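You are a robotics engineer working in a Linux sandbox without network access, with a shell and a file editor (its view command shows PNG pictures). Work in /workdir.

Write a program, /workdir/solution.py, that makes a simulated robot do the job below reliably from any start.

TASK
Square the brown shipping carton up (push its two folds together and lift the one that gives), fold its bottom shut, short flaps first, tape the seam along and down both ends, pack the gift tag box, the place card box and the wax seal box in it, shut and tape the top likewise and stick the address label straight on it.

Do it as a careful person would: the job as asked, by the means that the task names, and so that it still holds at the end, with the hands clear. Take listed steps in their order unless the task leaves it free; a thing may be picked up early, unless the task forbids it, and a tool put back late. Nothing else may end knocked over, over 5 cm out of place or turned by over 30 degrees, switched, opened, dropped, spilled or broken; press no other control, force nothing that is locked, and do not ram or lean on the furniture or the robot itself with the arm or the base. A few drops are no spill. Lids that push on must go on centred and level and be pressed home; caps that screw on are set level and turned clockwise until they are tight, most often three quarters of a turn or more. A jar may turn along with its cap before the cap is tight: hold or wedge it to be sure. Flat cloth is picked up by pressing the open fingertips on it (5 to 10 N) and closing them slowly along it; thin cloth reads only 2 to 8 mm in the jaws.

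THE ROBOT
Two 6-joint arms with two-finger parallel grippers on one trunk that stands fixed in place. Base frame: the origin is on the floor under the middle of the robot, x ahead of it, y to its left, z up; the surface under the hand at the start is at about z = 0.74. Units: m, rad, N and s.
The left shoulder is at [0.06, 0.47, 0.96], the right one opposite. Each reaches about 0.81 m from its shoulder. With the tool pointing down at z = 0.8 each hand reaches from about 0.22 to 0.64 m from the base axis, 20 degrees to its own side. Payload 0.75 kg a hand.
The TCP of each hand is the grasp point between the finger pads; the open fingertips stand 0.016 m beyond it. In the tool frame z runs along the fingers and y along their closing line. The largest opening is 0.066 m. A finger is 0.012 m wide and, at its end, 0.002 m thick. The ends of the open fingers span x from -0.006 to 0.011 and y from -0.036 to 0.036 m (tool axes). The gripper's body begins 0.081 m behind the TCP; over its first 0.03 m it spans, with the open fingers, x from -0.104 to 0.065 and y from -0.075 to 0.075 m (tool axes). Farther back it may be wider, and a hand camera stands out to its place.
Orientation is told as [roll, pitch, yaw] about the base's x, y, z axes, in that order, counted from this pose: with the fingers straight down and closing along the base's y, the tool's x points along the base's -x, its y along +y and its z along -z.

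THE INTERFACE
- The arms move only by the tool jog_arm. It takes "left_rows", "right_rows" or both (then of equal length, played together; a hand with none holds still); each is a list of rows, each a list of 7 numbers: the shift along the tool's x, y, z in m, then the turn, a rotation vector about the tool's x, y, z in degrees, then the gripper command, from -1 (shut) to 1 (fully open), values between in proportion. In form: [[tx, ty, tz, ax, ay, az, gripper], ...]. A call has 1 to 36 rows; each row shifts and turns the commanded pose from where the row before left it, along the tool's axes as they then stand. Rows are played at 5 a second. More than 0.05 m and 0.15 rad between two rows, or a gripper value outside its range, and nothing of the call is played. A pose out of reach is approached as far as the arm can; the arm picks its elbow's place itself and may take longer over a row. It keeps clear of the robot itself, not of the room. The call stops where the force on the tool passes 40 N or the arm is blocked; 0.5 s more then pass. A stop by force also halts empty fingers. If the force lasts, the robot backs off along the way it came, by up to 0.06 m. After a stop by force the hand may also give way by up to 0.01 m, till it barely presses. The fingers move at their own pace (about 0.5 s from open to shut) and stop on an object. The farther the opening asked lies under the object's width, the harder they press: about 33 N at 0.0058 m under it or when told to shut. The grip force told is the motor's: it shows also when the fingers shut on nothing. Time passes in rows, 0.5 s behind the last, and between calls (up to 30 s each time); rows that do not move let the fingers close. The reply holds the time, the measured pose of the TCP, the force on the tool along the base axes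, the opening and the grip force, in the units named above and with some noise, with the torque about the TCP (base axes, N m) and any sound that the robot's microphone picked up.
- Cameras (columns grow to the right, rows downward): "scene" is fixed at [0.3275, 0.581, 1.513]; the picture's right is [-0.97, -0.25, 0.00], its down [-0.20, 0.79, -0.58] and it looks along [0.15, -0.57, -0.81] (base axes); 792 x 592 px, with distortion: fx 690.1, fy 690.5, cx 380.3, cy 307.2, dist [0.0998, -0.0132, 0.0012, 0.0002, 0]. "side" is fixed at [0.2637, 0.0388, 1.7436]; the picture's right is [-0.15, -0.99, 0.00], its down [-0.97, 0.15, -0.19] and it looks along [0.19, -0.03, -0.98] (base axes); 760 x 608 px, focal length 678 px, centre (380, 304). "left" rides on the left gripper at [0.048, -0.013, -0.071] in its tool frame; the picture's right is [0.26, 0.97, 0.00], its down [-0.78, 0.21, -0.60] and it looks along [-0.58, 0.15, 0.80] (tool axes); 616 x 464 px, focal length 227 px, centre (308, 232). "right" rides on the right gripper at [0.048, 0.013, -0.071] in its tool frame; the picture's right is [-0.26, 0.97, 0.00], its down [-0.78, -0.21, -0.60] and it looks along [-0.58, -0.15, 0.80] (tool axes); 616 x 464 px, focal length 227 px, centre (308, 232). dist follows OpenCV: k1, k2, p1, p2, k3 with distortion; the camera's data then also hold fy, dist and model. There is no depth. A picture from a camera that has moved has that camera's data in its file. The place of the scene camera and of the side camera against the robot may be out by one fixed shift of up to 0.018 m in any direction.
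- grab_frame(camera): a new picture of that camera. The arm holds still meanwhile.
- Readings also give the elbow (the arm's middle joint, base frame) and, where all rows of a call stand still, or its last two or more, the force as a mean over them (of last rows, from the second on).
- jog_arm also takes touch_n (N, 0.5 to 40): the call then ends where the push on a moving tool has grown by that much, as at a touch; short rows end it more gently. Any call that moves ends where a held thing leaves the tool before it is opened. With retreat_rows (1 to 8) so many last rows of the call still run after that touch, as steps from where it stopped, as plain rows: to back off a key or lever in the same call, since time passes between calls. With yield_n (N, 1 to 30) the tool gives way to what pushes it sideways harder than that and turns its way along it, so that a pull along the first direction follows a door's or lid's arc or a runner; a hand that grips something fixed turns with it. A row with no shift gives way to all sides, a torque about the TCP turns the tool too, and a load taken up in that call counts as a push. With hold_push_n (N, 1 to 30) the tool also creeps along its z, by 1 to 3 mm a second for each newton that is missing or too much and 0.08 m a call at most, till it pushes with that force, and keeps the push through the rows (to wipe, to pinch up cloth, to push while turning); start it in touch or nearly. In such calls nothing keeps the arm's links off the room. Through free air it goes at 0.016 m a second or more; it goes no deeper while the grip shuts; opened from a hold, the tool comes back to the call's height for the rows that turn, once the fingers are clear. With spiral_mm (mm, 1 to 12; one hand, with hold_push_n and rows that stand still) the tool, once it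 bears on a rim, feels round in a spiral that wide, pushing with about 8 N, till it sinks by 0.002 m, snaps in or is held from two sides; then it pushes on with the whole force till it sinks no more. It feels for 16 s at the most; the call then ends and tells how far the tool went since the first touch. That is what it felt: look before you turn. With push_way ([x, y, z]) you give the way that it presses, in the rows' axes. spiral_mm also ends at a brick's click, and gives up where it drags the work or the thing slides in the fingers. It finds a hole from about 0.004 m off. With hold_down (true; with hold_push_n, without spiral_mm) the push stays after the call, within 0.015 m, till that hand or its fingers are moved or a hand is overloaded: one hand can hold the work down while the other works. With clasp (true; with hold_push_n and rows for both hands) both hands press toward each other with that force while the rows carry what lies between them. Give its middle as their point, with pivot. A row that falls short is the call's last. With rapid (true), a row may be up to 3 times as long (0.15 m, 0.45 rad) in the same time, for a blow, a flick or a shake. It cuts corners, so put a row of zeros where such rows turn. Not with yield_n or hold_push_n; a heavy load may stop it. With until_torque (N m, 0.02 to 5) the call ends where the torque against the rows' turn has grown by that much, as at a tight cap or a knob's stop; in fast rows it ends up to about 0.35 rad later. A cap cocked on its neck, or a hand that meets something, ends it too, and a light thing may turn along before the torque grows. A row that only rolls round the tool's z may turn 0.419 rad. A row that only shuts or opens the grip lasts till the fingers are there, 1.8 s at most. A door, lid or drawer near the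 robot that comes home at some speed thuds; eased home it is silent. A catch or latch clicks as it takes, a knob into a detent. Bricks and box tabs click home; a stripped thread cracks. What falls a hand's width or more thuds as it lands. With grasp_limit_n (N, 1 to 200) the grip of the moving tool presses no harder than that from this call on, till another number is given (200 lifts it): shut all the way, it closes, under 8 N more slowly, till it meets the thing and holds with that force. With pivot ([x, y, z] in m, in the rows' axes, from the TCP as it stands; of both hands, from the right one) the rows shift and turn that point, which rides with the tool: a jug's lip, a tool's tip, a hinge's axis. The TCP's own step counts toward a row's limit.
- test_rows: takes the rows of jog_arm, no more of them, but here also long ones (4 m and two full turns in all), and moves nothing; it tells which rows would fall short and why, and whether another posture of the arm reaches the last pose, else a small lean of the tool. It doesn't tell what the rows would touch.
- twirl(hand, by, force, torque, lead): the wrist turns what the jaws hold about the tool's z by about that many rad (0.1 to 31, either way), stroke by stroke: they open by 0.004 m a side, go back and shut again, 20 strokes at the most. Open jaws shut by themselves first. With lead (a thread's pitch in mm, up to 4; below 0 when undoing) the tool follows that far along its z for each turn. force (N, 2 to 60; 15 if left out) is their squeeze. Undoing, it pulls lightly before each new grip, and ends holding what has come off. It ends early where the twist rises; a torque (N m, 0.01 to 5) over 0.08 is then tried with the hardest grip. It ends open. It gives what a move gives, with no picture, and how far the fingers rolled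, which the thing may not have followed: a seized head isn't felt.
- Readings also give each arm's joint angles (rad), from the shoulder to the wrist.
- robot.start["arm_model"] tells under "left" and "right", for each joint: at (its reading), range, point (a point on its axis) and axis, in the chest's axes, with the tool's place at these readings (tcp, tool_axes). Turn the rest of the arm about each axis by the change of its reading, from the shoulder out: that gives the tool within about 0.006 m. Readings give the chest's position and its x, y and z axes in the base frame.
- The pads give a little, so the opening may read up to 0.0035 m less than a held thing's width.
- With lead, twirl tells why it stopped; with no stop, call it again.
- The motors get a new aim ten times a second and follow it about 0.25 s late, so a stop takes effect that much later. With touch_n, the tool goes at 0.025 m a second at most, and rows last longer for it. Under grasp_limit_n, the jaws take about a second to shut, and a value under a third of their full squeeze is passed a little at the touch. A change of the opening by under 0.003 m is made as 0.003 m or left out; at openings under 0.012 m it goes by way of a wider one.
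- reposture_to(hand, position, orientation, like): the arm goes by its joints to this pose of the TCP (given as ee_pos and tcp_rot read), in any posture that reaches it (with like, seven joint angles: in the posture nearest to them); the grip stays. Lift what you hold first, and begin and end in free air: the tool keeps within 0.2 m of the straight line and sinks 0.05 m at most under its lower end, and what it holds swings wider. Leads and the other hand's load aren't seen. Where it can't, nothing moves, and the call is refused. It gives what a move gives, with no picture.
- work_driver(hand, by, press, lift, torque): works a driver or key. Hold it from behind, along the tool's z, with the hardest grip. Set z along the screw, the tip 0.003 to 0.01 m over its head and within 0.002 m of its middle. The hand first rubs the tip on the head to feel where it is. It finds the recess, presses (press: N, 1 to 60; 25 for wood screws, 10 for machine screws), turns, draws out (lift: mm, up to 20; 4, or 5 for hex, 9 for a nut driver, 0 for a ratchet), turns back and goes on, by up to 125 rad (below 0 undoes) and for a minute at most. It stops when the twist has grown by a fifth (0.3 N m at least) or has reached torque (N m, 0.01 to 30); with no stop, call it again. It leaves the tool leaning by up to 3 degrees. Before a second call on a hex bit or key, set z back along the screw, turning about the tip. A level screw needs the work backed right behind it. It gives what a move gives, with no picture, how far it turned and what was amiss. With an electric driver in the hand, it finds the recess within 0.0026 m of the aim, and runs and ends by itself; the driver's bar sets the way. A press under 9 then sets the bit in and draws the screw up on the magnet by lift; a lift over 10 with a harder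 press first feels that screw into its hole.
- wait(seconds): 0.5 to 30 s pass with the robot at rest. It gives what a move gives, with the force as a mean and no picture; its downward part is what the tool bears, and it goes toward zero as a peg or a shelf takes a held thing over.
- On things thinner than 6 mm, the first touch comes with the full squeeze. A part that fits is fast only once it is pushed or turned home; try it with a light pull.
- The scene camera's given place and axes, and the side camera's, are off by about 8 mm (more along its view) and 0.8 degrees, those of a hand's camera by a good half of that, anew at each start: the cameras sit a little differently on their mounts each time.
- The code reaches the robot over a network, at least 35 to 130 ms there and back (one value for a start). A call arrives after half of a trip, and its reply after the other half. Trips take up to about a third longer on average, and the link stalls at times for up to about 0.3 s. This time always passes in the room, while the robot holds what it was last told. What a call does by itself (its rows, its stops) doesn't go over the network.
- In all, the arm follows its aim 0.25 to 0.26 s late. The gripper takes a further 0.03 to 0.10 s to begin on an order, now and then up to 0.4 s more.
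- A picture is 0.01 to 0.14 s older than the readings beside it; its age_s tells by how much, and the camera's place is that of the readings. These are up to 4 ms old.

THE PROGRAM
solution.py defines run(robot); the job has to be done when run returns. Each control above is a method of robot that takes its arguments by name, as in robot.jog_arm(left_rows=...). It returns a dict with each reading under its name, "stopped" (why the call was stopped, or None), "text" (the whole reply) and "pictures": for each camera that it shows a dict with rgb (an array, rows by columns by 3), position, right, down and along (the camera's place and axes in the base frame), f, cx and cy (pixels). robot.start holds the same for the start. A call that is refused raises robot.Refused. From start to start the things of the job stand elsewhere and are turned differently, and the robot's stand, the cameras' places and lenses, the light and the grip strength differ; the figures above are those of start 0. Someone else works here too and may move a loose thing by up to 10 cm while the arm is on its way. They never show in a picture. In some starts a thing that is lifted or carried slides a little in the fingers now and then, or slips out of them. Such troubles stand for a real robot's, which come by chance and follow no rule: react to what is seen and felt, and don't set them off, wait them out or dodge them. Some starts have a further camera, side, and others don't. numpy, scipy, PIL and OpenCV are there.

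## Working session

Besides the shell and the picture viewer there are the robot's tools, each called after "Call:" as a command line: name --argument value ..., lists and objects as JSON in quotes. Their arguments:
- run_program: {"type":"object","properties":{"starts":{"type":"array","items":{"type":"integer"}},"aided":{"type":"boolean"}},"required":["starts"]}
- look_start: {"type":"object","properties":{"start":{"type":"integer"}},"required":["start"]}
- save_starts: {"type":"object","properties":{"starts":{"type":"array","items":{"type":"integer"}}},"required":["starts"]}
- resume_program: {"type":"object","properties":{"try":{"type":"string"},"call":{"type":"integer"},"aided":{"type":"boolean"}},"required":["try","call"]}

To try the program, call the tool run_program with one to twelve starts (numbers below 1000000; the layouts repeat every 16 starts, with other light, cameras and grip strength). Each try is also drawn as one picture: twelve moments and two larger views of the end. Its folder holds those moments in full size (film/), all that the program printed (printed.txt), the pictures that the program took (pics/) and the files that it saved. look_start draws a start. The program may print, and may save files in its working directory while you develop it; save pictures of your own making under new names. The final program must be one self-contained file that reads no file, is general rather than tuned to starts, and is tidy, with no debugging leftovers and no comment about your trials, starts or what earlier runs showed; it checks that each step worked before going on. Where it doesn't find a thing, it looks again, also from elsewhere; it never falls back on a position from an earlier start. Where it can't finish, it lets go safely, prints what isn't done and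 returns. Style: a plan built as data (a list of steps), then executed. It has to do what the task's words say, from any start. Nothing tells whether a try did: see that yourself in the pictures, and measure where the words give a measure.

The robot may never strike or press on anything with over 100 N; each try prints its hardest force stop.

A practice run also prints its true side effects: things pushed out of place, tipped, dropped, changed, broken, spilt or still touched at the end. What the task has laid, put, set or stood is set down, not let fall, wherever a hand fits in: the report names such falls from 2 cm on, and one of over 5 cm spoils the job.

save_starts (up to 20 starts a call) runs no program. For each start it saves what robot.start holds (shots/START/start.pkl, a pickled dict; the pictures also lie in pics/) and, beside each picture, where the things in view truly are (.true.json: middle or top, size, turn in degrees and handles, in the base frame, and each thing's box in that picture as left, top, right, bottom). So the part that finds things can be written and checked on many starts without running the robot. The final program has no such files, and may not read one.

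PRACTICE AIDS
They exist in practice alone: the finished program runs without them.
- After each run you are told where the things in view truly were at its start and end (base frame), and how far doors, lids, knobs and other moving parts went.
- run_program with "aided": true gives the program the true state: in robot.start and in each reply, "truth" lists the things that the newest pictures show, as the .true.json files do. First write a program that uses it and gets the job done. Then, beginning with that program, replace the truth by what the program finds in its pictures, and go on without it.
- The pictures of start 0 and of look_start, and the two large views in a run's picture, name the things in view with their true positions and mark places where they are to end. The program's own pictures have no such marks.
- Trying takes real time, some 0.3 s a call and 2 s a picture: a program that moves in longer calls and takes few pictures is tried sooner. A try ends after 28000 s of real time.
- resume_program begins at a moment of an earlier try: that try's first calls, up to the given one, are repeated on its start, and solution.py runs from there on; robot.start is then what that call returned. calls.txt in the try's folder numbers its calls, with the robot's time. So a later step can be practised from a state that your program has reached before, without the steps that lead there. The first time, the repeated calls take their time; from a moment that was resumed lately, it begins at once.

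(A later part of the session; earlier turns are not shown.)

```bash
cd /workdir && cat src/c_rig.py
```

```text
# ---------------------------------------------------------------- moving the arms

LAG = rad(vec(0.1, 0.8, 0.48, 0.25, 0.27, 0.2))         # how far friction keeps each joint behind its command
DROOP = rad(vec(0, 0.21, 0.3, 1.6, 1.6, 1.6))           # how far each joint sinks for 1 N m of the arm's own weight
GIVE = rad(vec(0.76, 0.18, 0.16, 0.85, 0.16, 3.0))      # how far each joint gives to 1 N m from outside
STRETCHED = vec(-9, -9, CRANK + 0.1, -9, -9, -9)
ERROR_SPREAD = np.r_[rad(vec(0.8, 0.5, 0.5, 3, 2, 3)), 0.012, 0.012, 0.002, [0.0035] * 3, [rad(0.5)] * 3]


def read_pose(reply, hand):
    return Pose(reply[hand + "_ee_pos"], Rotation.from_euler("xyz", reply[hand + "_tcp_rot"]).as_matrix() @ DOWN)


def grip_for(opening):
    return float(np.clip((opening - 0.002) / 0.032 - 1, -1, 1))


def tips_at(point, R):
    """The pose of the TCP that puts the middle of the fingertips at a point."""
    return Pose(point - R @ TIP, R)


class Arm:
    """One arm: how its true pose differs from its readings, and what to command to reach a true pose."""

    def __init__(self, hand, start):
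        self.hand, self.side = hand, SIDE[hand]
        self.error = np.zeros(15)                       # joint offsets, shift of the base, shift and turn of the camera
        self.sightings = []
        self.command = read_pose(start, hand)
        self.mount = self.command.inv() @ camera_pose(start["pictures"][hand])
        self.read(start)
        self.aim = self.q.copy()                        # the joint readings that the last row was meant to give
        self.trend, self.bias, self.adrift = np.zeros(6), np.zeros(6), False
        self.grip, self.push, self.point = 1.0, np.zeros(3), TIP
        self.held, self.load = [], (0.0, np.zeros(3))   # the blocks of what it holds; their mass and its place

    def read(self, reply):
        rough = np.delete(reply[self.hand + "_joint angles"], 2)
        self.q = (inverse(self.hand, read_pose(reply, self.hand), rough) or [rough])[0]
        self.opening = reply[self.hand + "_finger_gap"]
        self.force = vec(*reply[self.hand + "_wrist_force"])

    def true(self, q, error=None):
        error = self.error if error is None else error
        return forward(self.hand, q + error[:6]) + error[6:9]

    def eye(self, error=None):
        error = self.error if error is None else error
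        return Pose(self.mount.p + error[9:12], rot(error[12:]) @ self.mount.R)

    @property
    def pose(self):
        return self.true(self.q)

    @property
    def goal(self):
        return self.true(self.aim).pushing(self.push)

    @property
    def miss(self):
        return self.pose(self.point) - self.goal(self.point)

    def postures(self, pose, near, margin=0.06):
        """The joint readings that give a true pose, the nearest to `near` first."""
        found = [q - self.error[:6] for q in inverse(self.hand, pose + -self.error[6:9], near + self.error[:6])]
        return [q for q in found if (q > Q_LOW + margin).all() and (q < Q_HIGH - margin).all() and q[2] > CRANK + 0.15]

    def trace(self, path, q):
        """The joint readings along a path of true poses from q on, or None where the arm can't follow it."""
        track = [q]
        for pose in path:
            found = self.postures(pose, track[-1])
            if not found or np.abs(found[0] - track[-1]).max() > 1.5:
                return None
            track.append(found[0])
        return track[1:]

    def bend(self, path, point, slack):
        """Smooth joint readings, clear of the joints' ends, that keep a point of the hand on a path of poses and let the
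        hand's axes give way where they must; slack is the matrix of how far they may turn. Returns them and the worst
        turn, as a multiple of the slack."""
        count, weight, best = len(path), np.linalg.inv(slack), (None, np.inf)
        low, high = np.maximum(Q_LOW + 0.2, STRETCHED + 0.48), Q_HIGH - 0.2
        smooth = np.kron(np.diff(np.eye(count), axis=0), np.eye(6)) / 0.35
        for q in inverse(self.hand, path[count // 2], self.aim):
            track = np.tile(q, (count, 1))
            for _ in range(30):
                outside = np.clip(track, low, high) - track
                normal = smooth.T @ smooth + np.diag(1e3 * (outside != 0).ravel() + 1.0)
                pull, misses = 1e3 * outside.ravel() - smooth.T @ smooth @ track.ravel(), []
                for k, pose in enumerate(path):
                    points, axes, tcp = chain(self.hand, track[k] + self.error[:6])
                    rates = np.vstack([np.cross(axes, tcp(point) - points).T / 0.001, weight @ axes.T])
                    misses.append(np.r_[(pose(point) - tcp(point) - self.error[6:9]) / 0.001, weight @ rotvec(pose.R @ tcp.R.T)])
                    normal[6 * k:6 * k + 6, 6 * k:6 * k + 6] += rates.T @ rates
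                    pull[6 * k:6 * k + 6] += rates.T @ misses[-1]
                step = np.linalg.solve(normal, pull).reshape(count, 6)
                track = track + step / np.maximum(1, np.abs(step).max(1, keepdims=True) / 0.25)
                if np.abs(step).max() < 0.004:
                    break
            best = min(best, (track, np.abs(misses).max()), key=lambda b: b[1])
        return best

    def ease(self, q):
        """How far, in rad, the arm is from its joints' ends, from full stretch and from a straight wrist."""
        straight = min(abs(q[4]), abs(q[4] + self.error[4]))
        return min((q - Q_LOW).min(), (Q_HIGH - q).min(), 0.6 * (q[2] - CRANK - 0.1), straight)

    def sag(self, q):
        """How far the joints give under the arm's own weight, the load and the push that is asked for."""
        points, axes, tcp = chain(self.hand, q)

        def torque(at, force, joints=6):
            return (np.cross(at - points, force) * axes).sum(1) * (np.arange(6) < joints)

        weight = -9.81 * EZ
        own = torque(points[2], 0.7 * weight, 2) + torque(points[3], 0.5 * weight, 3) + torque(tcp((-0.015, 0, -0.12)), 0.3 * weight)
        return DROOP * own + GIVE * (torque(tcp(self.load[1]), self.load[0] * weight) - torque(tcp(self.point), self.push)) + self.bias

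    def ask(self, q):
        """What to command for the joints to come to rest at q."""
        self.trend = np.clip(self.trend + (q - self.aim) / rad(0.12), -1, 1)
        return np.clip(q - self.sag(q) + LAG * self.trend, np.maximum(Q_LOW + 0.01, STRETCHED), Q_HIGH - 0.01)

    def row(self, q, push):
        self.push = push
        command = forward(self.hand, self.ask(q))
        step = self.command.inv() @ command
        shift, turn = step.p, rotvec(step.R)
        shift, turn = shift * min(1, 0.0495 / (norm(shift) + 1e-12)), turn * min(1, 0.149 / (norm(turn) + 1e-12))
        self.command, self.aim = self.command @ Pose(shift, rot(turn)), q
        return [float(x) for x in (*shift, *deg(turn), self.grip)]

    def calibrate(self, q, pose, information):
        """Takes in one sighting of the camera's true pose at the joint readings q."""
        floor = np.diag([0.0005 ** 2] * 3 + [0.002 ** 2] * 3)
        weight = np.linalg.cholesky(np.linalg.inv(np.linalg.inv(information) + floor)).T
        self.sightings.append((q, pose, weight))

        def misses(x):
            out = []
            for q, seen, weight in self.sightings:
                eye = self.true(q, x * ERROR_SPREAD) @ self.eye(x * ERROR_SPREAD)
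                out.append(weight @ np.r_[seen.p - eye.p, rotvec(seen.R @ eye.R.T)])
            return np.concatenate(out)

        fit = least_squares(lambda x: np.r_[misses(x), x], self.error / ERROR_SPREAD, loss="soft_l1", f_scale=2.0)
        self.error = fit.x * ERROR_SPREAD
        return np.abs(misses(fit.x)).max()


class Rig:
    """Both arms and all cameras, in the frame in which the mat lies where it was first seen."""

    def __init__(self, robot):
        self.robot, self.reply = robot, robot.start
        self.arms = {hand: Arm(hand, robot.start) for hand in SIDE}
        self.left, self.right = self.arms["left"], self.arms["right"]
        self.fixed = {name: camera_pose(p) for name, p in robot.start["pictures"].items() if name not in SIDE}
        self.white = {name: vec(5.45, 0, 0.02) for name in robot.start["pictures"]}
        self.mat = None

    def call(self, control, **arguments):
        self.reply = getattr(self.robot, control)(**arguments)
        for arm in self.arms.values():
            arm.read(self.reply)
        return self.reply

    def look(self, name):
        picture = self.robot.grab_frame(camera=name)["pictures"][name]
        if name in self.fixed:
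            return View(name, picture, self.fixed[name], self.white[name])
        arm = self.arms[name]
        q = (inverse(name, camera_pose(picture) @ arm.mount.inv(), arm.q) or [arm.q])[0]
        view = View(name, picture, arm.true(q) @ arm.eye(), self.white[name])
        view.q = q
        return view

    def play(self, tracks, **options):
        """Plays tracks ({arm: [(q, push), ...]}) together, a row for each entry."""
        count = max(len(track) for track in tracks.values())
        for first in range(0, count, 36):
            rows = {arm.hand + "_rows": [arm.row(*track[min(k, len(track) - 1)]) for k in range(first, min(count, first + 36))]
                    for arm, track in tracks.items()}
            reply = self.call("jog_arm", **rows, **options)
            if reply["stopped"] or "out of reach" in reply["text"]:
                for arm in tracks:
                    arm.aim, arm.push, arm.adrift = arm.q.copy(), np.zeros(3), True
                    arm.command = forward(arm.hand, arm.q if reply["stopped"] else arm.ask(arm.q))
                raise Trouble("a move was cut short: " + (reply["stopped"] or "out of reach"))

    def glide(self, tracks, speed=np.inf, **options):
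        """Plays tracks together, with more rows between their entries where one would be too long or too fast."""
        fine = {arm: [] for arm in tracks}
        for k in range(max(len(track) for track in tracks.values())):
            ends = {arm: (fine[arm][-1] if k else (arm.aim, arm.push), track[min(k, len(track) - 1)]) for arm, track in tracks.items()}
            parts = max(max(joint_rows(arm, a[0], b[0], speed), int(np.ceil(norm(b[1] - a[1]) / 5))) for arm, (a, b) in ends.items())
            for arm, (a, b) in ends.items():
                fine[arm] += [(a[0] + (b[0] - a[0]) * t, a[1] + (b[1] - a[1]) * t) for t in np.arange(1, parts + 1) / parts]
        self.play(fine, **options)

    def move(self, goals, speed=0.2, **options):
        """Straight lines through one or more true poses ({arm: pose or [pose, ...]}), the hands keeping pace."""
        goals = {arm: [arm.goal] + (goal if isinstance(goal, list) else [goal]) for arm, goal in goals.items()}
        paths = {arm: [] for arm in goals}
        for k in range(1, max(len(goal) for goal in goals.values())):
            ends = {arm: (goal[min(k - 1, len(goal) - 1)], goal[min(k, len(goal) - 1)]) for arm, goal in goals.items()}
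            parts = max(1, *(int(np.ceil(max(d, a / 4) * 5 / speed - 1e-6)) for d, a in (p.gap(q) for p, q in ends.values())))
            for arm, (a, b) in ends.items():
                paths[arm] += [a.toward(b, (j + 1) / parts) for j in range(parts)]
        tracks = {arm: arm.trace(path, arm.aim) for arm, path in paths.items()}
        if None in tracks.values():
            raise Trouble("a hand can't follow its path")
        self.glide({arm: list(zip(tracks[arm], (pose.push for pose in paths[arm]))) for arm in paths}, **options)

    def swing(self, routes):
        """Goes by the joints through free air ({arm: [q, ...]})."""
        self.glide({arm: [(q, np.zeros(3)) for q in route] for arm, route in routes.items()})

    def sync(self, arm, q):
        """Goes by the joints to q, and leaves the commanded pose known exactly."""
        arm.push = np.zeros(3)
        command = forward(arm.hand, arm.ask(q))
        try:
            self.call("reposture_to", hand=arm.hand, position=command.p.tolist(), like=np.insert(q, 2, 0).tolist(),
                      orientation=Rotation.from_matrix(command.R @ DOWN).as_euler("xyz").tolist())
            arm.command, arm.aim, arm.adrift = command, q, False
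        except self.robot.Refused:
            self.swing({arm: [q]})

    def stay(self, arms, rows=1, **options):
        self.play({arm: [(arm.aim, arm.push)] * rows for arm in arms}, **options)

    def settle(self, *arms):
        """In free air: learns by how much the joints have missed their aim, and makes up for it."""
        for arm in arms:
            miss = arm.q - arm.aim
            arm.bias += miss * np.where(miss * arm.trend < 0, 1.0, 0.7)
            arm.trend = np.where(np.abs(miss) > rad(0.15), -np.sign(miss), arm.trend)
        self.stay(arms)

    def grip(self, arm, opening, rows=3, **options):
        arm.grip = grip_for(opening)
        self.stay([arm], rows, **options)


def joint_rows(arm, a, b, speed):
    """How many rows a straight move of the joints takes."""
    poses = [forward(arm.hand, a + (b - a) * t) for t in np.linspace(0, 1, 5 if np.abs(b - a).max() > 0.3 else 2)]
    rate = max(max(d / 0.044, turn / 0.135) for d, turn in (p.gap(q) for p, q in zip(poses, poses[1:]))) * (len(poses) - 1)
    pace = max(norm(poses[-1](arm.point) - poses[0](arm.point)), poses[0].gap(poses[-1])[1] / 4) * 5 / speed
    return max(1, int(np.ceil(max(rate, pace, np.abs(b - a).max() / 0.25))))


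# ---------------------------------------------------------------- calibration

# camera's place from the mat's middle (y to the hand's own side), height over the table, and the wrist's roll
SIGHTINGS = [(-0.13, 0.22, 0.36, 0.6), (-0.04, 0.14, 0.27, 2.3), (-0.17, 0.05, 0.27, 1.2), (-0.2, 0.15, 0.24, -0.8),
             (-0.02, 0.25, 0.30, -1.9), (-0.12, 0.1, 0.33, -0.2), (-0.1, 0.2, 0.3, 1.7)]


def parked(arm):
    return vec(0.25, -0.45, 1.75, 0, 1.75, 0.25)


def gaze(arm, eye, target, roll):
    """Joint readings that put the hand's camera at `eye`, looking at `target`, with the wrist rolled about so."""
    poses = [Pose(eye, aim(target - eye, heading(a))) @ arm.eye().inv() for a in np.arange(0, 2 * np.pi, 0.2)]
    found = [q for pose in poses for q in arm.postures(pose, arm.aim, 0.15) if q[2] > 0.55 and q[4] > 0.25 and abs(q[3]) < 1.4]
    return min(found, key=lambda q: abs(q[5] - roll), default=None)


def calibrate(rig):
    for arm in rig.arms.values():
        rig.sync(arm, parked(arm))
    views = [rig.look(name) for name in rig.fixed]
    rig.mat = find_mat(views)
    if rig.mat is None:
        raise Trouble("the mat is not to be seen")
    for view in views:
        if align_to_mat(view, rig.mat, 0.012, 0.015, (25, 12, 6, 3, 2)) is not None:
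            rig.fixed[view.name] = view.pose
        rig.white[view.name] = table_white(view, rig.mat)
    for arm in rig.arms.values():
        for x, y, z, roll in SIGHTINGS:
            q = gaze(arm, rig.mat + vec(x, y * arm.side, z), rig.mat + vec(-0.02, 0.03 * arm.side, 0), roll)
            if q is None:
                continue
            rig.sync(arm, q)
            view = rig.look(arm.hand)
            information = align_to_mat(view, rig.mat, 0.02, 0.06, (45, 25, 12, 6, 3, 2))
            if information is not None and view.grid_marks > 50:
                rig.white[arm.hand] = table_white(view, rig.mat)
                worst = arm.calibrate(view.q, view.pose, information)
                if len(arm.sightings) >= 5 and worst < 4:
                    break
        rig.sync(arm, parked(arm))
        if len(arm.sightings) < 3:
            raise Trouble(f"the {arm.hand} hand's camera can't be set against the mat")
```

```bash
cd /workdir && cat src/d_models.py; cat t.py offl.py truthlib.py
```

```text
# ---------------------------------------------------------------- colours

def is_card(f):
    return (f[..., 1] < -0.05) & (f[..., 1] > -0.33) & (f[..., 2] > 0.08) & (f[..., 2] - f[..., 1] > 0.2)


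def is_tape(f):
    return (f[..., 2] > 0.42) & (f[..., 1] < -0.12) & (f[..., 2] > -1.25 * f[..., 1])


def is_carton(f):
    return is_card(f) | is_tape(f)


def is_red(f):
    return (f[..., 1] < -0.33) & (f[..., 2] < -0.4 * f[..., 1]) & (f[..., 2] > -0.08)


def is_amber(f):
    return (f[..., 1] < -0.15) & (f[..., 2] > 0.28) & (f[..., 2] > -1.1 * f[..., 1])


def is_dark(f):
    return (f[..., 0] < -0.45) & (np.abs(f[..., 1]) < 0.13) & (f[..., 2] < 0.08) & (f[..., 2] > -0.3)


def is_white(f):
    return (f[..., 0] > -0.3) & (np.abs(f[..., 1]) < 0.1) & (np.abs(f[..., 2]) < 0.12)


def tint(f, hue):
    """How strongly a colour shows that hue: about 1 on it, 0 on grey and on other hues."""
    along, across = f[..., 1:] @ hue / (hue @ hue), f[..., 1:] @ (hue[::-1] * (1, -1)) / (hue @ hue)
    return np.maximum(0, along - 2 * np.maximum(0, np.abs(across) - 0.12 * along))


def red_edge(inner, outer):
    return is_red(inner) & ~is_red(outer)


def amber_edge(inner, outer):
    return is_amber(inner) & (outer[..., 2] - outer[..., 1] < 0.6 * (inner[..., 2] - inner[..., 1]))


def card_edge(inner, outer):
    return is_carton(inner) & ((outer[..., 2] - outer[..., 1] < 0.16) | ((outer[..., 1] < -0.36) & ~is_tape(outer)))


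def dark_edge(inner, outer):
    return is_dark(inner) & ((outer[..., 0] - inner[..., 0] > 0.4) | (np.abs(outer[..., 1]) > 0.2))


def white_edge(inner, outer):
    return is_white(inner) & ((inner[..., 0] - outer[..., 0] > 0.35) | (norm(outer[..., 1:] - inner[..., 1:], axis=-1) > 0.15))


# ---------------------------------------------------------------- fitting models to pictures

CORNERS = np.array([[x, y, z] for x in (-1, 1) for y in (-1, 1) for z in (-1, 1)], float)
NEAR, WIDE = (0.01, 0.005, 0.003), (0.02, 0.01, 0.005, 0.003)       # how far edges are sought, round by round


def span(x, y, z):
    """The block, a pose and half sizes, between so much and so much on each axis."""
    low, high = np.array([x, y, z], float).T
    return Pose((low + high) / 2), (high - low) / 2


def placed(pose, blocks):
    return [(pose @ p, half) for p, half in blocks]


def corners(blocks):
    return [pose(CORNERS * half) for pose, half in blocks]


def surface(blocks, step):
    """Points spread over the middle planes of flat blocks."""
    def spread(half):
        return np.linspace(-half + 0.003, half - 0.003, max(2, round(2 * half / step)))

    return np.vstack([pose(table_grid(spread(half[0]), spread(half[1]), 0).reshape(-1, 3)) for pose, half in blocks])


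def drum(radius, *heights):
    """The corners of a disc or a cylinder about the z axis."""
    return np.array([radius * heading(a) + z * EZ for z in heights for a in np.arange(0, 2 * np.pi, np.pi / 16)])


def level(x):
    """The frame on the table at x[:2], turned by x[2]."""
    return Pose(vec(x[0], x[1], TABLE), rot(x[2] * EZ))


def outline(view, solids, step):
    """Points on the outline that convex solids show together. Each lies between two of their corners, counted through
    all solids: returns these, how far between them, and the place and the outward normal in the picture."""
    mask, ends, parts, first = view.hidden.copy(), [np.zeros((0, 2), int)], [np.zeros(0)], 0
    for solid in solids:
        if view.depth(solid).min() > 0.005:
            hull = view.cover(solid, mask)
            hull = np.r_[hull, hull[0]]
            way = np.r_[0, np.cumsum(norm(np.diff(solid[hull], axis=0), axis=1))]
            edge, part = np.divmod(np.interp(np.arange(step / 2, way[-1], step), way, np.arange(len(hull))), 1)
            ends.append(first + np.column_stack([hull[edge.astype(int)], hull[edge.astype(int) + 1]]))
            parts.append(part)
        first += len(solid)
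    ends, parts, points = np.vstack(ends), np.concatenate(parts)[:, None], np.vstack(solids)
    a, b = points[ends[:, 0]], points[ends[:, 1]]
    uv = view.project(a + parts * (b - a))
    along = view.project(a + (parts + 0.01) * (b - a)) - uv
    n = along[:, ::-1] * (1, -1) / (norm(along, axis=1, keepdims=True) + 1e-12)
    free = view.inside(uv, 4) & (view.sample(uv + 2 * n, mask) + view.sample(uv + 4 * n, mask) + view.sample(uv - 3 * n, view.hidden) == 0)
    return ends[free], parts[free], uv[free], n[free]


def edge_marks(view, uv, n, reach, gate):
    """Which of these edge points are found in the picture, and where. gate(inner, outer) tells an edge by its colours."""
    d, f, seen = view.profile(uv, n, reach + 2.5, view.stack)
    seen &= view.sample(uv[:, None] + d[None, :, None] * n[:, None], view.hidden) == 0
    good = gate(f[:, :-10, :3], f[:, 10:, :3]) & seen[:, :-10] & seen[:, 10:]
    slope = norm(f[:, 6:-4, 3:] - f[:, 4:-6, 3:], axis=-1)
    off, height = peak(d[5:-5], slope * good / (1 + (d[5:-5] / (1.5 * reach)) ** 2))
    return height > 4, uv + off[:, None] * n


def fit_outline(views, model, x0, spread, reaches, step):
    """Fits model(x), a list of (gate, convex solids), to the views. Returns x and the share of its outline that was found."""
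    x, spread, marks = np.array(x0, float), np.asarray(spread) + 1e-6, []

    def misses(x):
        points = [np.vstack(solids) for _, solids in model(x)]
        return np.concatenate([((view.project(points[k][ends[:, 0]] * (1 - parts) + points[k][ends[:, 1]] * parts) - uv) * n).sum(1) / px
                               for view, k, ends, parts, uv, n, px in marks])

    for reach in reaches:
        marks, offered = [], 8
        for k, (gate, solids) in enumerate(model(x)):
            for view in views:
                ends, parts, uv, n = outline(view, solids, step)
                if len(ends):
                    px = float(np.clip(round(reach * view.f[0] / np.median(view.depth(np.vstack(solids)[ends[:, 0]]))), 2, 30))
                    found, uv = edge_marks(view, uv, n, px, gate)
                    marks.append((view, k, ends[found], parts[found], uv[found], n[found], max(0.6, px / 5)))
                    offered += len(ends)
        if sum(len(mark[2]) for mark in marks) < 8:
            return np.array(x0, float), 0.0
        x = x0 + least_squares(lambda y: np.r_[0.6 * soften(misses(x0 + y * spread)), y], (x - x0) / spread, max_nfev=15).x * spread
    return x, np.sum(np.abs(misses(x)) < 1.5) / offered


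def agreement(views, test, points):
    """For each point, the mean over the views of: 1 where its colour passes the test, 0 where it is unseen, else -1."""
    total = 0
    for view in views:
        if test not in view.maps:
            view.maps[test] = cv2.GaussianBlur(np.float32((2 * test(view.stack[..., :3]) - 1) * (view.hidden == 0)), (0, 0), 1.5)
        uv = view.project(points)
        total = total + view.sample(uv, view.maps[test]) * view.inside(uv) * (view.depth(points) > 0.02)
    return total / len(views)


def search(views, patches, places, yaws):
    """For each yaw, the score and the place and yaw near it at which patches, [(colour test, points)], fall best on their colours."""
    def best(places, yaw):
        scores = np.mean([np.maximum(-0.3, agreement(views, test, places[:, None] + points @ rot(yaw * EZ).T)).mean(1)
                          for test, points in patches], 0)
        return scores.max(), np.r_[places[scores.argmax(), :2], yaw]

    for score, x in sorted((best(places, yaw) for yaw in yaws), key=lambda found: -found[0])[:4]:
        for size in (1, 0.5, 0.25):
            shifts = np.arange(-2, 3) * 0.008 * size
            near = table_grid(x[0] + shifts, x[1] + shifts, TABLE).reshape(-1, 3)
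            score, x = max((best(near, x[2] + k * rad(6) * size) for k in (0, -1, 1)), key=lambda found: found[0])
        yield score, x


def find(views, guesses, places, yaws):
    """Looks for a thing, in any of the guessed states, at these places and yaws. Returns the best fit and its support."""
    found = [(score, guess.at(x)) for guess in guesses for score, x in search(views, guess.patches(), places, yaws)]
    return max((thing.fitted(views, WIDE) for _, thing in sorted(found, key=lambda f: -f[0])[:4]), key=lambda fit: fit[1])


# ---------------------------------------------------------------- the carton

LENGTH, WIDTH, HEIGHT, CARD, FLAP = 0.21, 0.15, 0.091, 0.0035, 0.076
SQUARE = np.pi / 2


def carton_blocks(pose, shear, flaps):
    """The carton's walls and flaps. Its frame lies in the middle of the first wall's inner face: x toward the second
    wall, y along the creases, z into the carton. shear is 90 degrees when square; flaps[end][wall] is 0 for a flap in
    line with its wall and 90 degrees for a shut one."""
    side = WIDTH * vec(np.cos(shear), 0, np.sin(shear))
    creases = [-LENGTH / 2 * EX, LENGTH / 2 * EX, LENGTH / 2 * EX + side, -LENGTH / 2 * EX + side]
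    blocks = []
    for k in range(4):
        a, b = creases[k], creases[(k + 1) % 4]
        x = unit(b - a)
        z = vec(-x[2], 0, x[0])
        wall = pose @ Pose((a + b) / 2 - CARD / 2 * z, np.column_stack([x, EY, z]))
        wide, high = (LENGTH / 2, HEIGHT / 2) if k % 2 == 0 else (WIDTH / 2, HEIGHT / 2 - 0.004)
        blocks.append((wall, vec(wide, high, CARD / 2)))
        for end, sign in enumerate((-1, 1)):
            flap = wall @ Pose(sign * high * EY, rot(sign * flaps[end][k] * EX)) @ Pose(sign * FLAP / 2 * EY)
            blocks.append((flap, vec(wide - (0.002 if k % 2 == 0 else 0.005), FLAP / 2, CARD / 2)))
    return blocks


class Carton:
    """Where and how the carton is. It is "lying" on a long wall, "upturned" on its top flaps, "tipped" on a long wall
    with its bottom shut, or "upright". x holds its place, the heading of its length, its shear and the angles of the four
    flaps that are toward the robot or up: lower or near, right, upper or far, and left."""

    def __init__(self, stance, x):
        self.stance, self.x = stance, np.r_[x, np.zeros(8 - len(x))]
        self.shear, self.flaps = self.x[3], self.x[4:]
        self.level = level(self.x)                      # on the table, under the lower wall's or the carton's middle
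        self.u, self.w = self.level.R[:, 0], self.level.R[:, 1]
        rim = HEIGHT + (FLAP if stance == "upturned" else CARD / 2)
        self.top = self.level.p + (rim + CARD / 2) * EZ
        if stance in ("lying", "tipped"):
            self.pose = self.level + CARD * EZ
        else:
            half = WIDTH / 2 * vec(np.cos(self.shear), np.sin(self.shear), 0)
            self.pose = self.level @ Pose((rim - HEIGHT / 2) * EZ - half, rot(-SQUARE * EX))

    def at(self, x):
        return Carton(self.stance, np.r_[x[:3], self.x[3:]])

    def sheared(self, degrees):
        return Carton(self.stance, np.r_[self.x[:3], rad(degrees), self.flaps])

    def folded(self, *degrees):
        return Carton(self.stance, np.r_[self.x[:4], rad(degrees)])

    def blocks(self):
        return carton_blocks(self.pose, self.shear, [self.flaps, [SQUARE * (self.stance in ("tipped", "upright"))] * 4])

    def patches(self):
        return [(is_carton, self.level.inv()(surface(self.blocks(), 0.06)))]

    def hinge(self, k):
        """Standing: the frame in the middle of a flap's crease, with x into the carton and z up."""
        wall, half = self.blocks()[3 * k]
        return Pose(wall(-half[1] * EY), aim(EZ, wall.R[:, 2]))

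    def fitted(self, views, reaches=NEAR):
        """The carton near this one whose outline fits the views best, and how much of its outline was found."""
        loose = np.where(self.flaps > rad(80), 0.01, np.where(self.flaps > rad(20), 0.2, 0.06))
        x, support = fit_outline(views, lambda x: [(card_edge, corners(Carton(self.stance, x).blocks()))], self.x,
                                 np.r_[0.01, 0.01, 0.1, 0.1 if self.shear > rad(8) else 0.02, loose], reaches, 0.008)
        return Carton(self.stance, x), support


# ---------------------------------------------------------------- the other things

class Kind:
    """A rigid thing's parts with the gates of their edges, its patches of colour, its blocks and how high its frame lies."""

    def __init__(self, parts, patches, blocks, height, loose=0.001):
        self.parts, self.patches, self.blocks, self.height, self.loose = parts, patches, blocks, height, loose


def box_kind(size, hue):
    def is_tinted(f):
        return tint(f, vec(*hue)) > 0.4

    def tinted_edge(inner, outer):
        return tint(inner, vec(*hue)) > 0.2 + 1.5 * tint(outer, vec(*hue))

    block = (Pose(), vec(*size) / 2)
    filling = np.vstack([surface([(Pose(z * EZ), block[1] - 0.003)], 0.012) for z in (-0.008, 0.008)])
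    return Kind([(tinted_edge, corners([block]))], [(is_tinted, filling)], [block], size[2] / 2 + 0.005, 0.004)


# The gun's frame lies in the middle of its roll, with x toward its nose, y away from its roller and z up as it lies.
ROLLER, ROLLER_RADIUS = vec(0.104, -0.06, 0), 0.0125
HANDLE = span((-0.186, -0.059), (-0.0375, -0.0178), (-0.0135, 0.0135))
GUN = Kind([(red_edge, [drum(0.038, 0.0255)]), (red_edge, corners([HANDLE])), (amber_edge, [drum(0.0538, -0.0255, 0.0255)])],
           [(is_red, drum(0.022, 0.0255)[::4]), (is_red, surface([HANDLE], 0.016))],
           [(Pose(R=rot(rad(a) * EZ)), vec(0.05, 0.021, 0.029)) for a in range(0, 180, 45)]
           + [HANDLE, (Pose((0.025, -0.032, 0), rot(rad(-7.3) * EZ)), vec(0.08, 0.02, 0.029)), (Pose(ROLLER), vec(0.012, 0.012, 0.029))], 0.029)

# The feeder's frame lies on the table, with y from the label's free end toward the feeder's back.
HOUSING, SHEET = span((-0.0595, 0.0595), (-0.049, 0.058), (0, 0.074)), span((-0.025, 0.025), (-0.083, -0.007), (0.0754, 0.0756))
FEEDER = Kind([(dark_edge, corners([HOUSING])), (white_edge, corners([span((-0.025, 0.025), (-0.083, -0.007), (0.0754, 0.0756))]))],
              [(is_dark, np.array([(x, y, 0.074) for x in (-0.042, 0, 0.042) for y in (-0.03, 0.008, 0.04) if x or y > 0])),
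               (is_white, surface([span((-0.018, 0.018), (-0.046, -0.012), (0.0755, 0.0755))], 0.012))], [HOUSING], 0)
BOXES = ("gift tag box", "place card box", "wax seal box")
KINDS = {"tape gun": GUN, "label feeder": FEEDER, "board": Kind([], [], [span((-0.11, 0.11), (-0.11, 0.11), (0, 0.008))], 0),
         "label": Kind([(white_edge, corners([(Pose(), SHEET[1])]))], [], [], 0),
         "gift tag box": box_kind((0.05, 0.085, 0.032), (-0.25, -0.13)), "place card box": box_kind((0.054, 0.1, 0.03), (0.35, -0.41)),
         "wax seal box": box_kind((0.045, 0.06, 0.036), (0.45, 0.5))}


class Thing:
    """A thing of a kind at a pose."""

    def __init__(self, name, pose=Pose()):
        self.name, self.pose = name, pose
        self.x = np.r_[pose.p[:2], np.arctan2(pose.R[1, 0], pose.R[0, 0])]
        self.level = level(self.x)

    def at(self, x):
        return Thing(self.name, level(x) + KINDS[self.name].height * EZ)

    def blocks(self):
        return placed(self.pose, KINDS[self.name].blocks)

    def patches(self):
        return [(test, points + KINDS[self.name].height * EZ) for test, points in KINDS[self.name].patches]

    def fitted(self, views, reaches=NEAR, spread=None):
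        """The thing near this one whose outline fits the views best, and how much of its outline was found."""
        def moved(x):
            return self.pose @ Pose(x[:3], rot(x[3:]))

        kind = KINDS[self.name]
        x, support = fit_outline(views, lambda x: [(gate, [moved(x)(solid) for solid in solids]) for gate, solids in kind.parts],
                                 np.zeros(6), (0.01, 0.01, kind.loose, 0, 0, 0.2) if spread is None else spread, reaches, 0.005)
        return Thing(self.name, moved(x)), support
from offl import *
import time
W={}
for s in range(16):
    V,mat=fixed_views(s); T=things(s); st=pickle.load(open(f'shots/{s}/start.pkl','rb'))
    arms=[Arm(h,st) for h in SIDE]
    for v in V: v.hide([c for a in arms for c in corners(arm_blocks(a,a.q))])
    places=table_grid(np.arange(mat[0]-0.24,mat[0]+0.3,0.02),np.arange(-0.72,0.72,0.02),TABLE).reshape(-1,3)
    out=f'{s:2d}'; t=time.time(); W[s]=dict(mat=mat)
    for name,yaws in (('tape gun',range(0,360,20)),('label feeder',range(-160,-10,20)),*((b,range(0,180,30)) for b in BOXES),('carton',range(-130,-49,20))):
        g=Carton('lying',(0,0,0,rad(2))) if name=='carton' else Thing(name)
        th,sup=find(V,[g],places,rad(yaws)); tr=T.get(name.replace(' ','_')); W[s][name]=th.x
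        out+=f' | {name[:4]} {sup:.2f} '+(f"{np.round((th.pose.p-tr['centre'])*1e3).astype(int)} {deg(wrap(th.x[2]-rad(tr['yaw']),np.pi)):.0f}" if tr and name!='carton' else f'{th.x[:2].round(3)} {deg(wrap(th.x[2])):.0f}')
    print(out,f'{time.time()-t:.1f}s')
pickle.dump(W,open('worlds.pkl','wb'))
# offline fixed-camera views of the saved starts
from truthlib import *
def fixed_views(s):
    path=f'/tmp/fv{s}.pkl'
    if not os.path.exists(path):
        st=pickle.load(open(f'shots/{s}/start.pkl','rb'))
        V=[View(n,p,camera_pose(p)) for n,p in st['pictures'].items() if n not in SIDE]; mat=find_mat(V)
        for v in V: align_to_mat(v,mat,0.012,0.015,(25,12,6,3,2)); v.balance(table_white(v,mat))
        keep(V,'tmp'); os.replace('views_tmp.pkl',path); pickle.dump(mat,open(path+'m','wb'))
    return kept(path),pickle.load(open(path+'m','rb'))
from lib import *
import json
def things(s):
    T={}
    for cam in ('scene','side','left','right'):
        for t in json.load(open(f'shots/{s}/pics/000_{cam}.true.json'))['things']: T[short(t['name'])]=t
    return T
if __name__=='__main__':
  print({k:(v.get('centre'),v.get('size'),v.get('yaw')) for k,v in things(15).items() if k[0]!='C'})
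  ims=[]
  for s in range(16):
    T=things(s); im=np.full((260,390,3),255,np.uint8)
    def px(p): return np.int32(np.c_[195-p[:,1]*300,260-(p[:,0]-0.1)*300]*16)
    def rect(c,size,yaw,col):
        P=np.array([[1,1],[1,-1],[-1,-1],[-1,1]])*np.array(size[:2])/2@rot(rad(yaw)*EZ)[:2,:2].T+c[:2]; cv2.polylines(im,[px(P)],True,col,1,cv2.LINE_AA,4)
    for x in (0.3,0.4,0.5,0.6): cv2.polylines(im,[px(np.array([[x,-.6],[x,.6]]))],False,(225,225,225),1,8,4)
    for y in (-.4,-.2,0,.2,.4): cv2.polylines(im,[px(np.array([[.1,y],[.9,y]]))],False,(225,225,225),1,8,4)
    for k,t in T.items():
        if k.startswith('C') or 'size' not in t: continue
        rect(np.array(t['centre']),t['size'],t['yaw'],(0,0,255) if 'gun' in k else (0,0,0))
    c=T['C_inside']; u=heading(rad(c['yaw'])); rect(np.array(c['top'])+0.0395*np.cross(EZ,u)+0.075*u,(0.36,0.243),c['yaw'],(0,120,200))
    cv2.putText(im,str(s),(5,20),0,0.6,(0,0,0),2); cv2.rectangle(im,(0,0),(389,259),(0,0,0)); ims.append(im)
  cv2.imwrite('v/a.png',np.vstack([np.hstack(ims[i:i+4]) for i in range(0,16,4)]))
```

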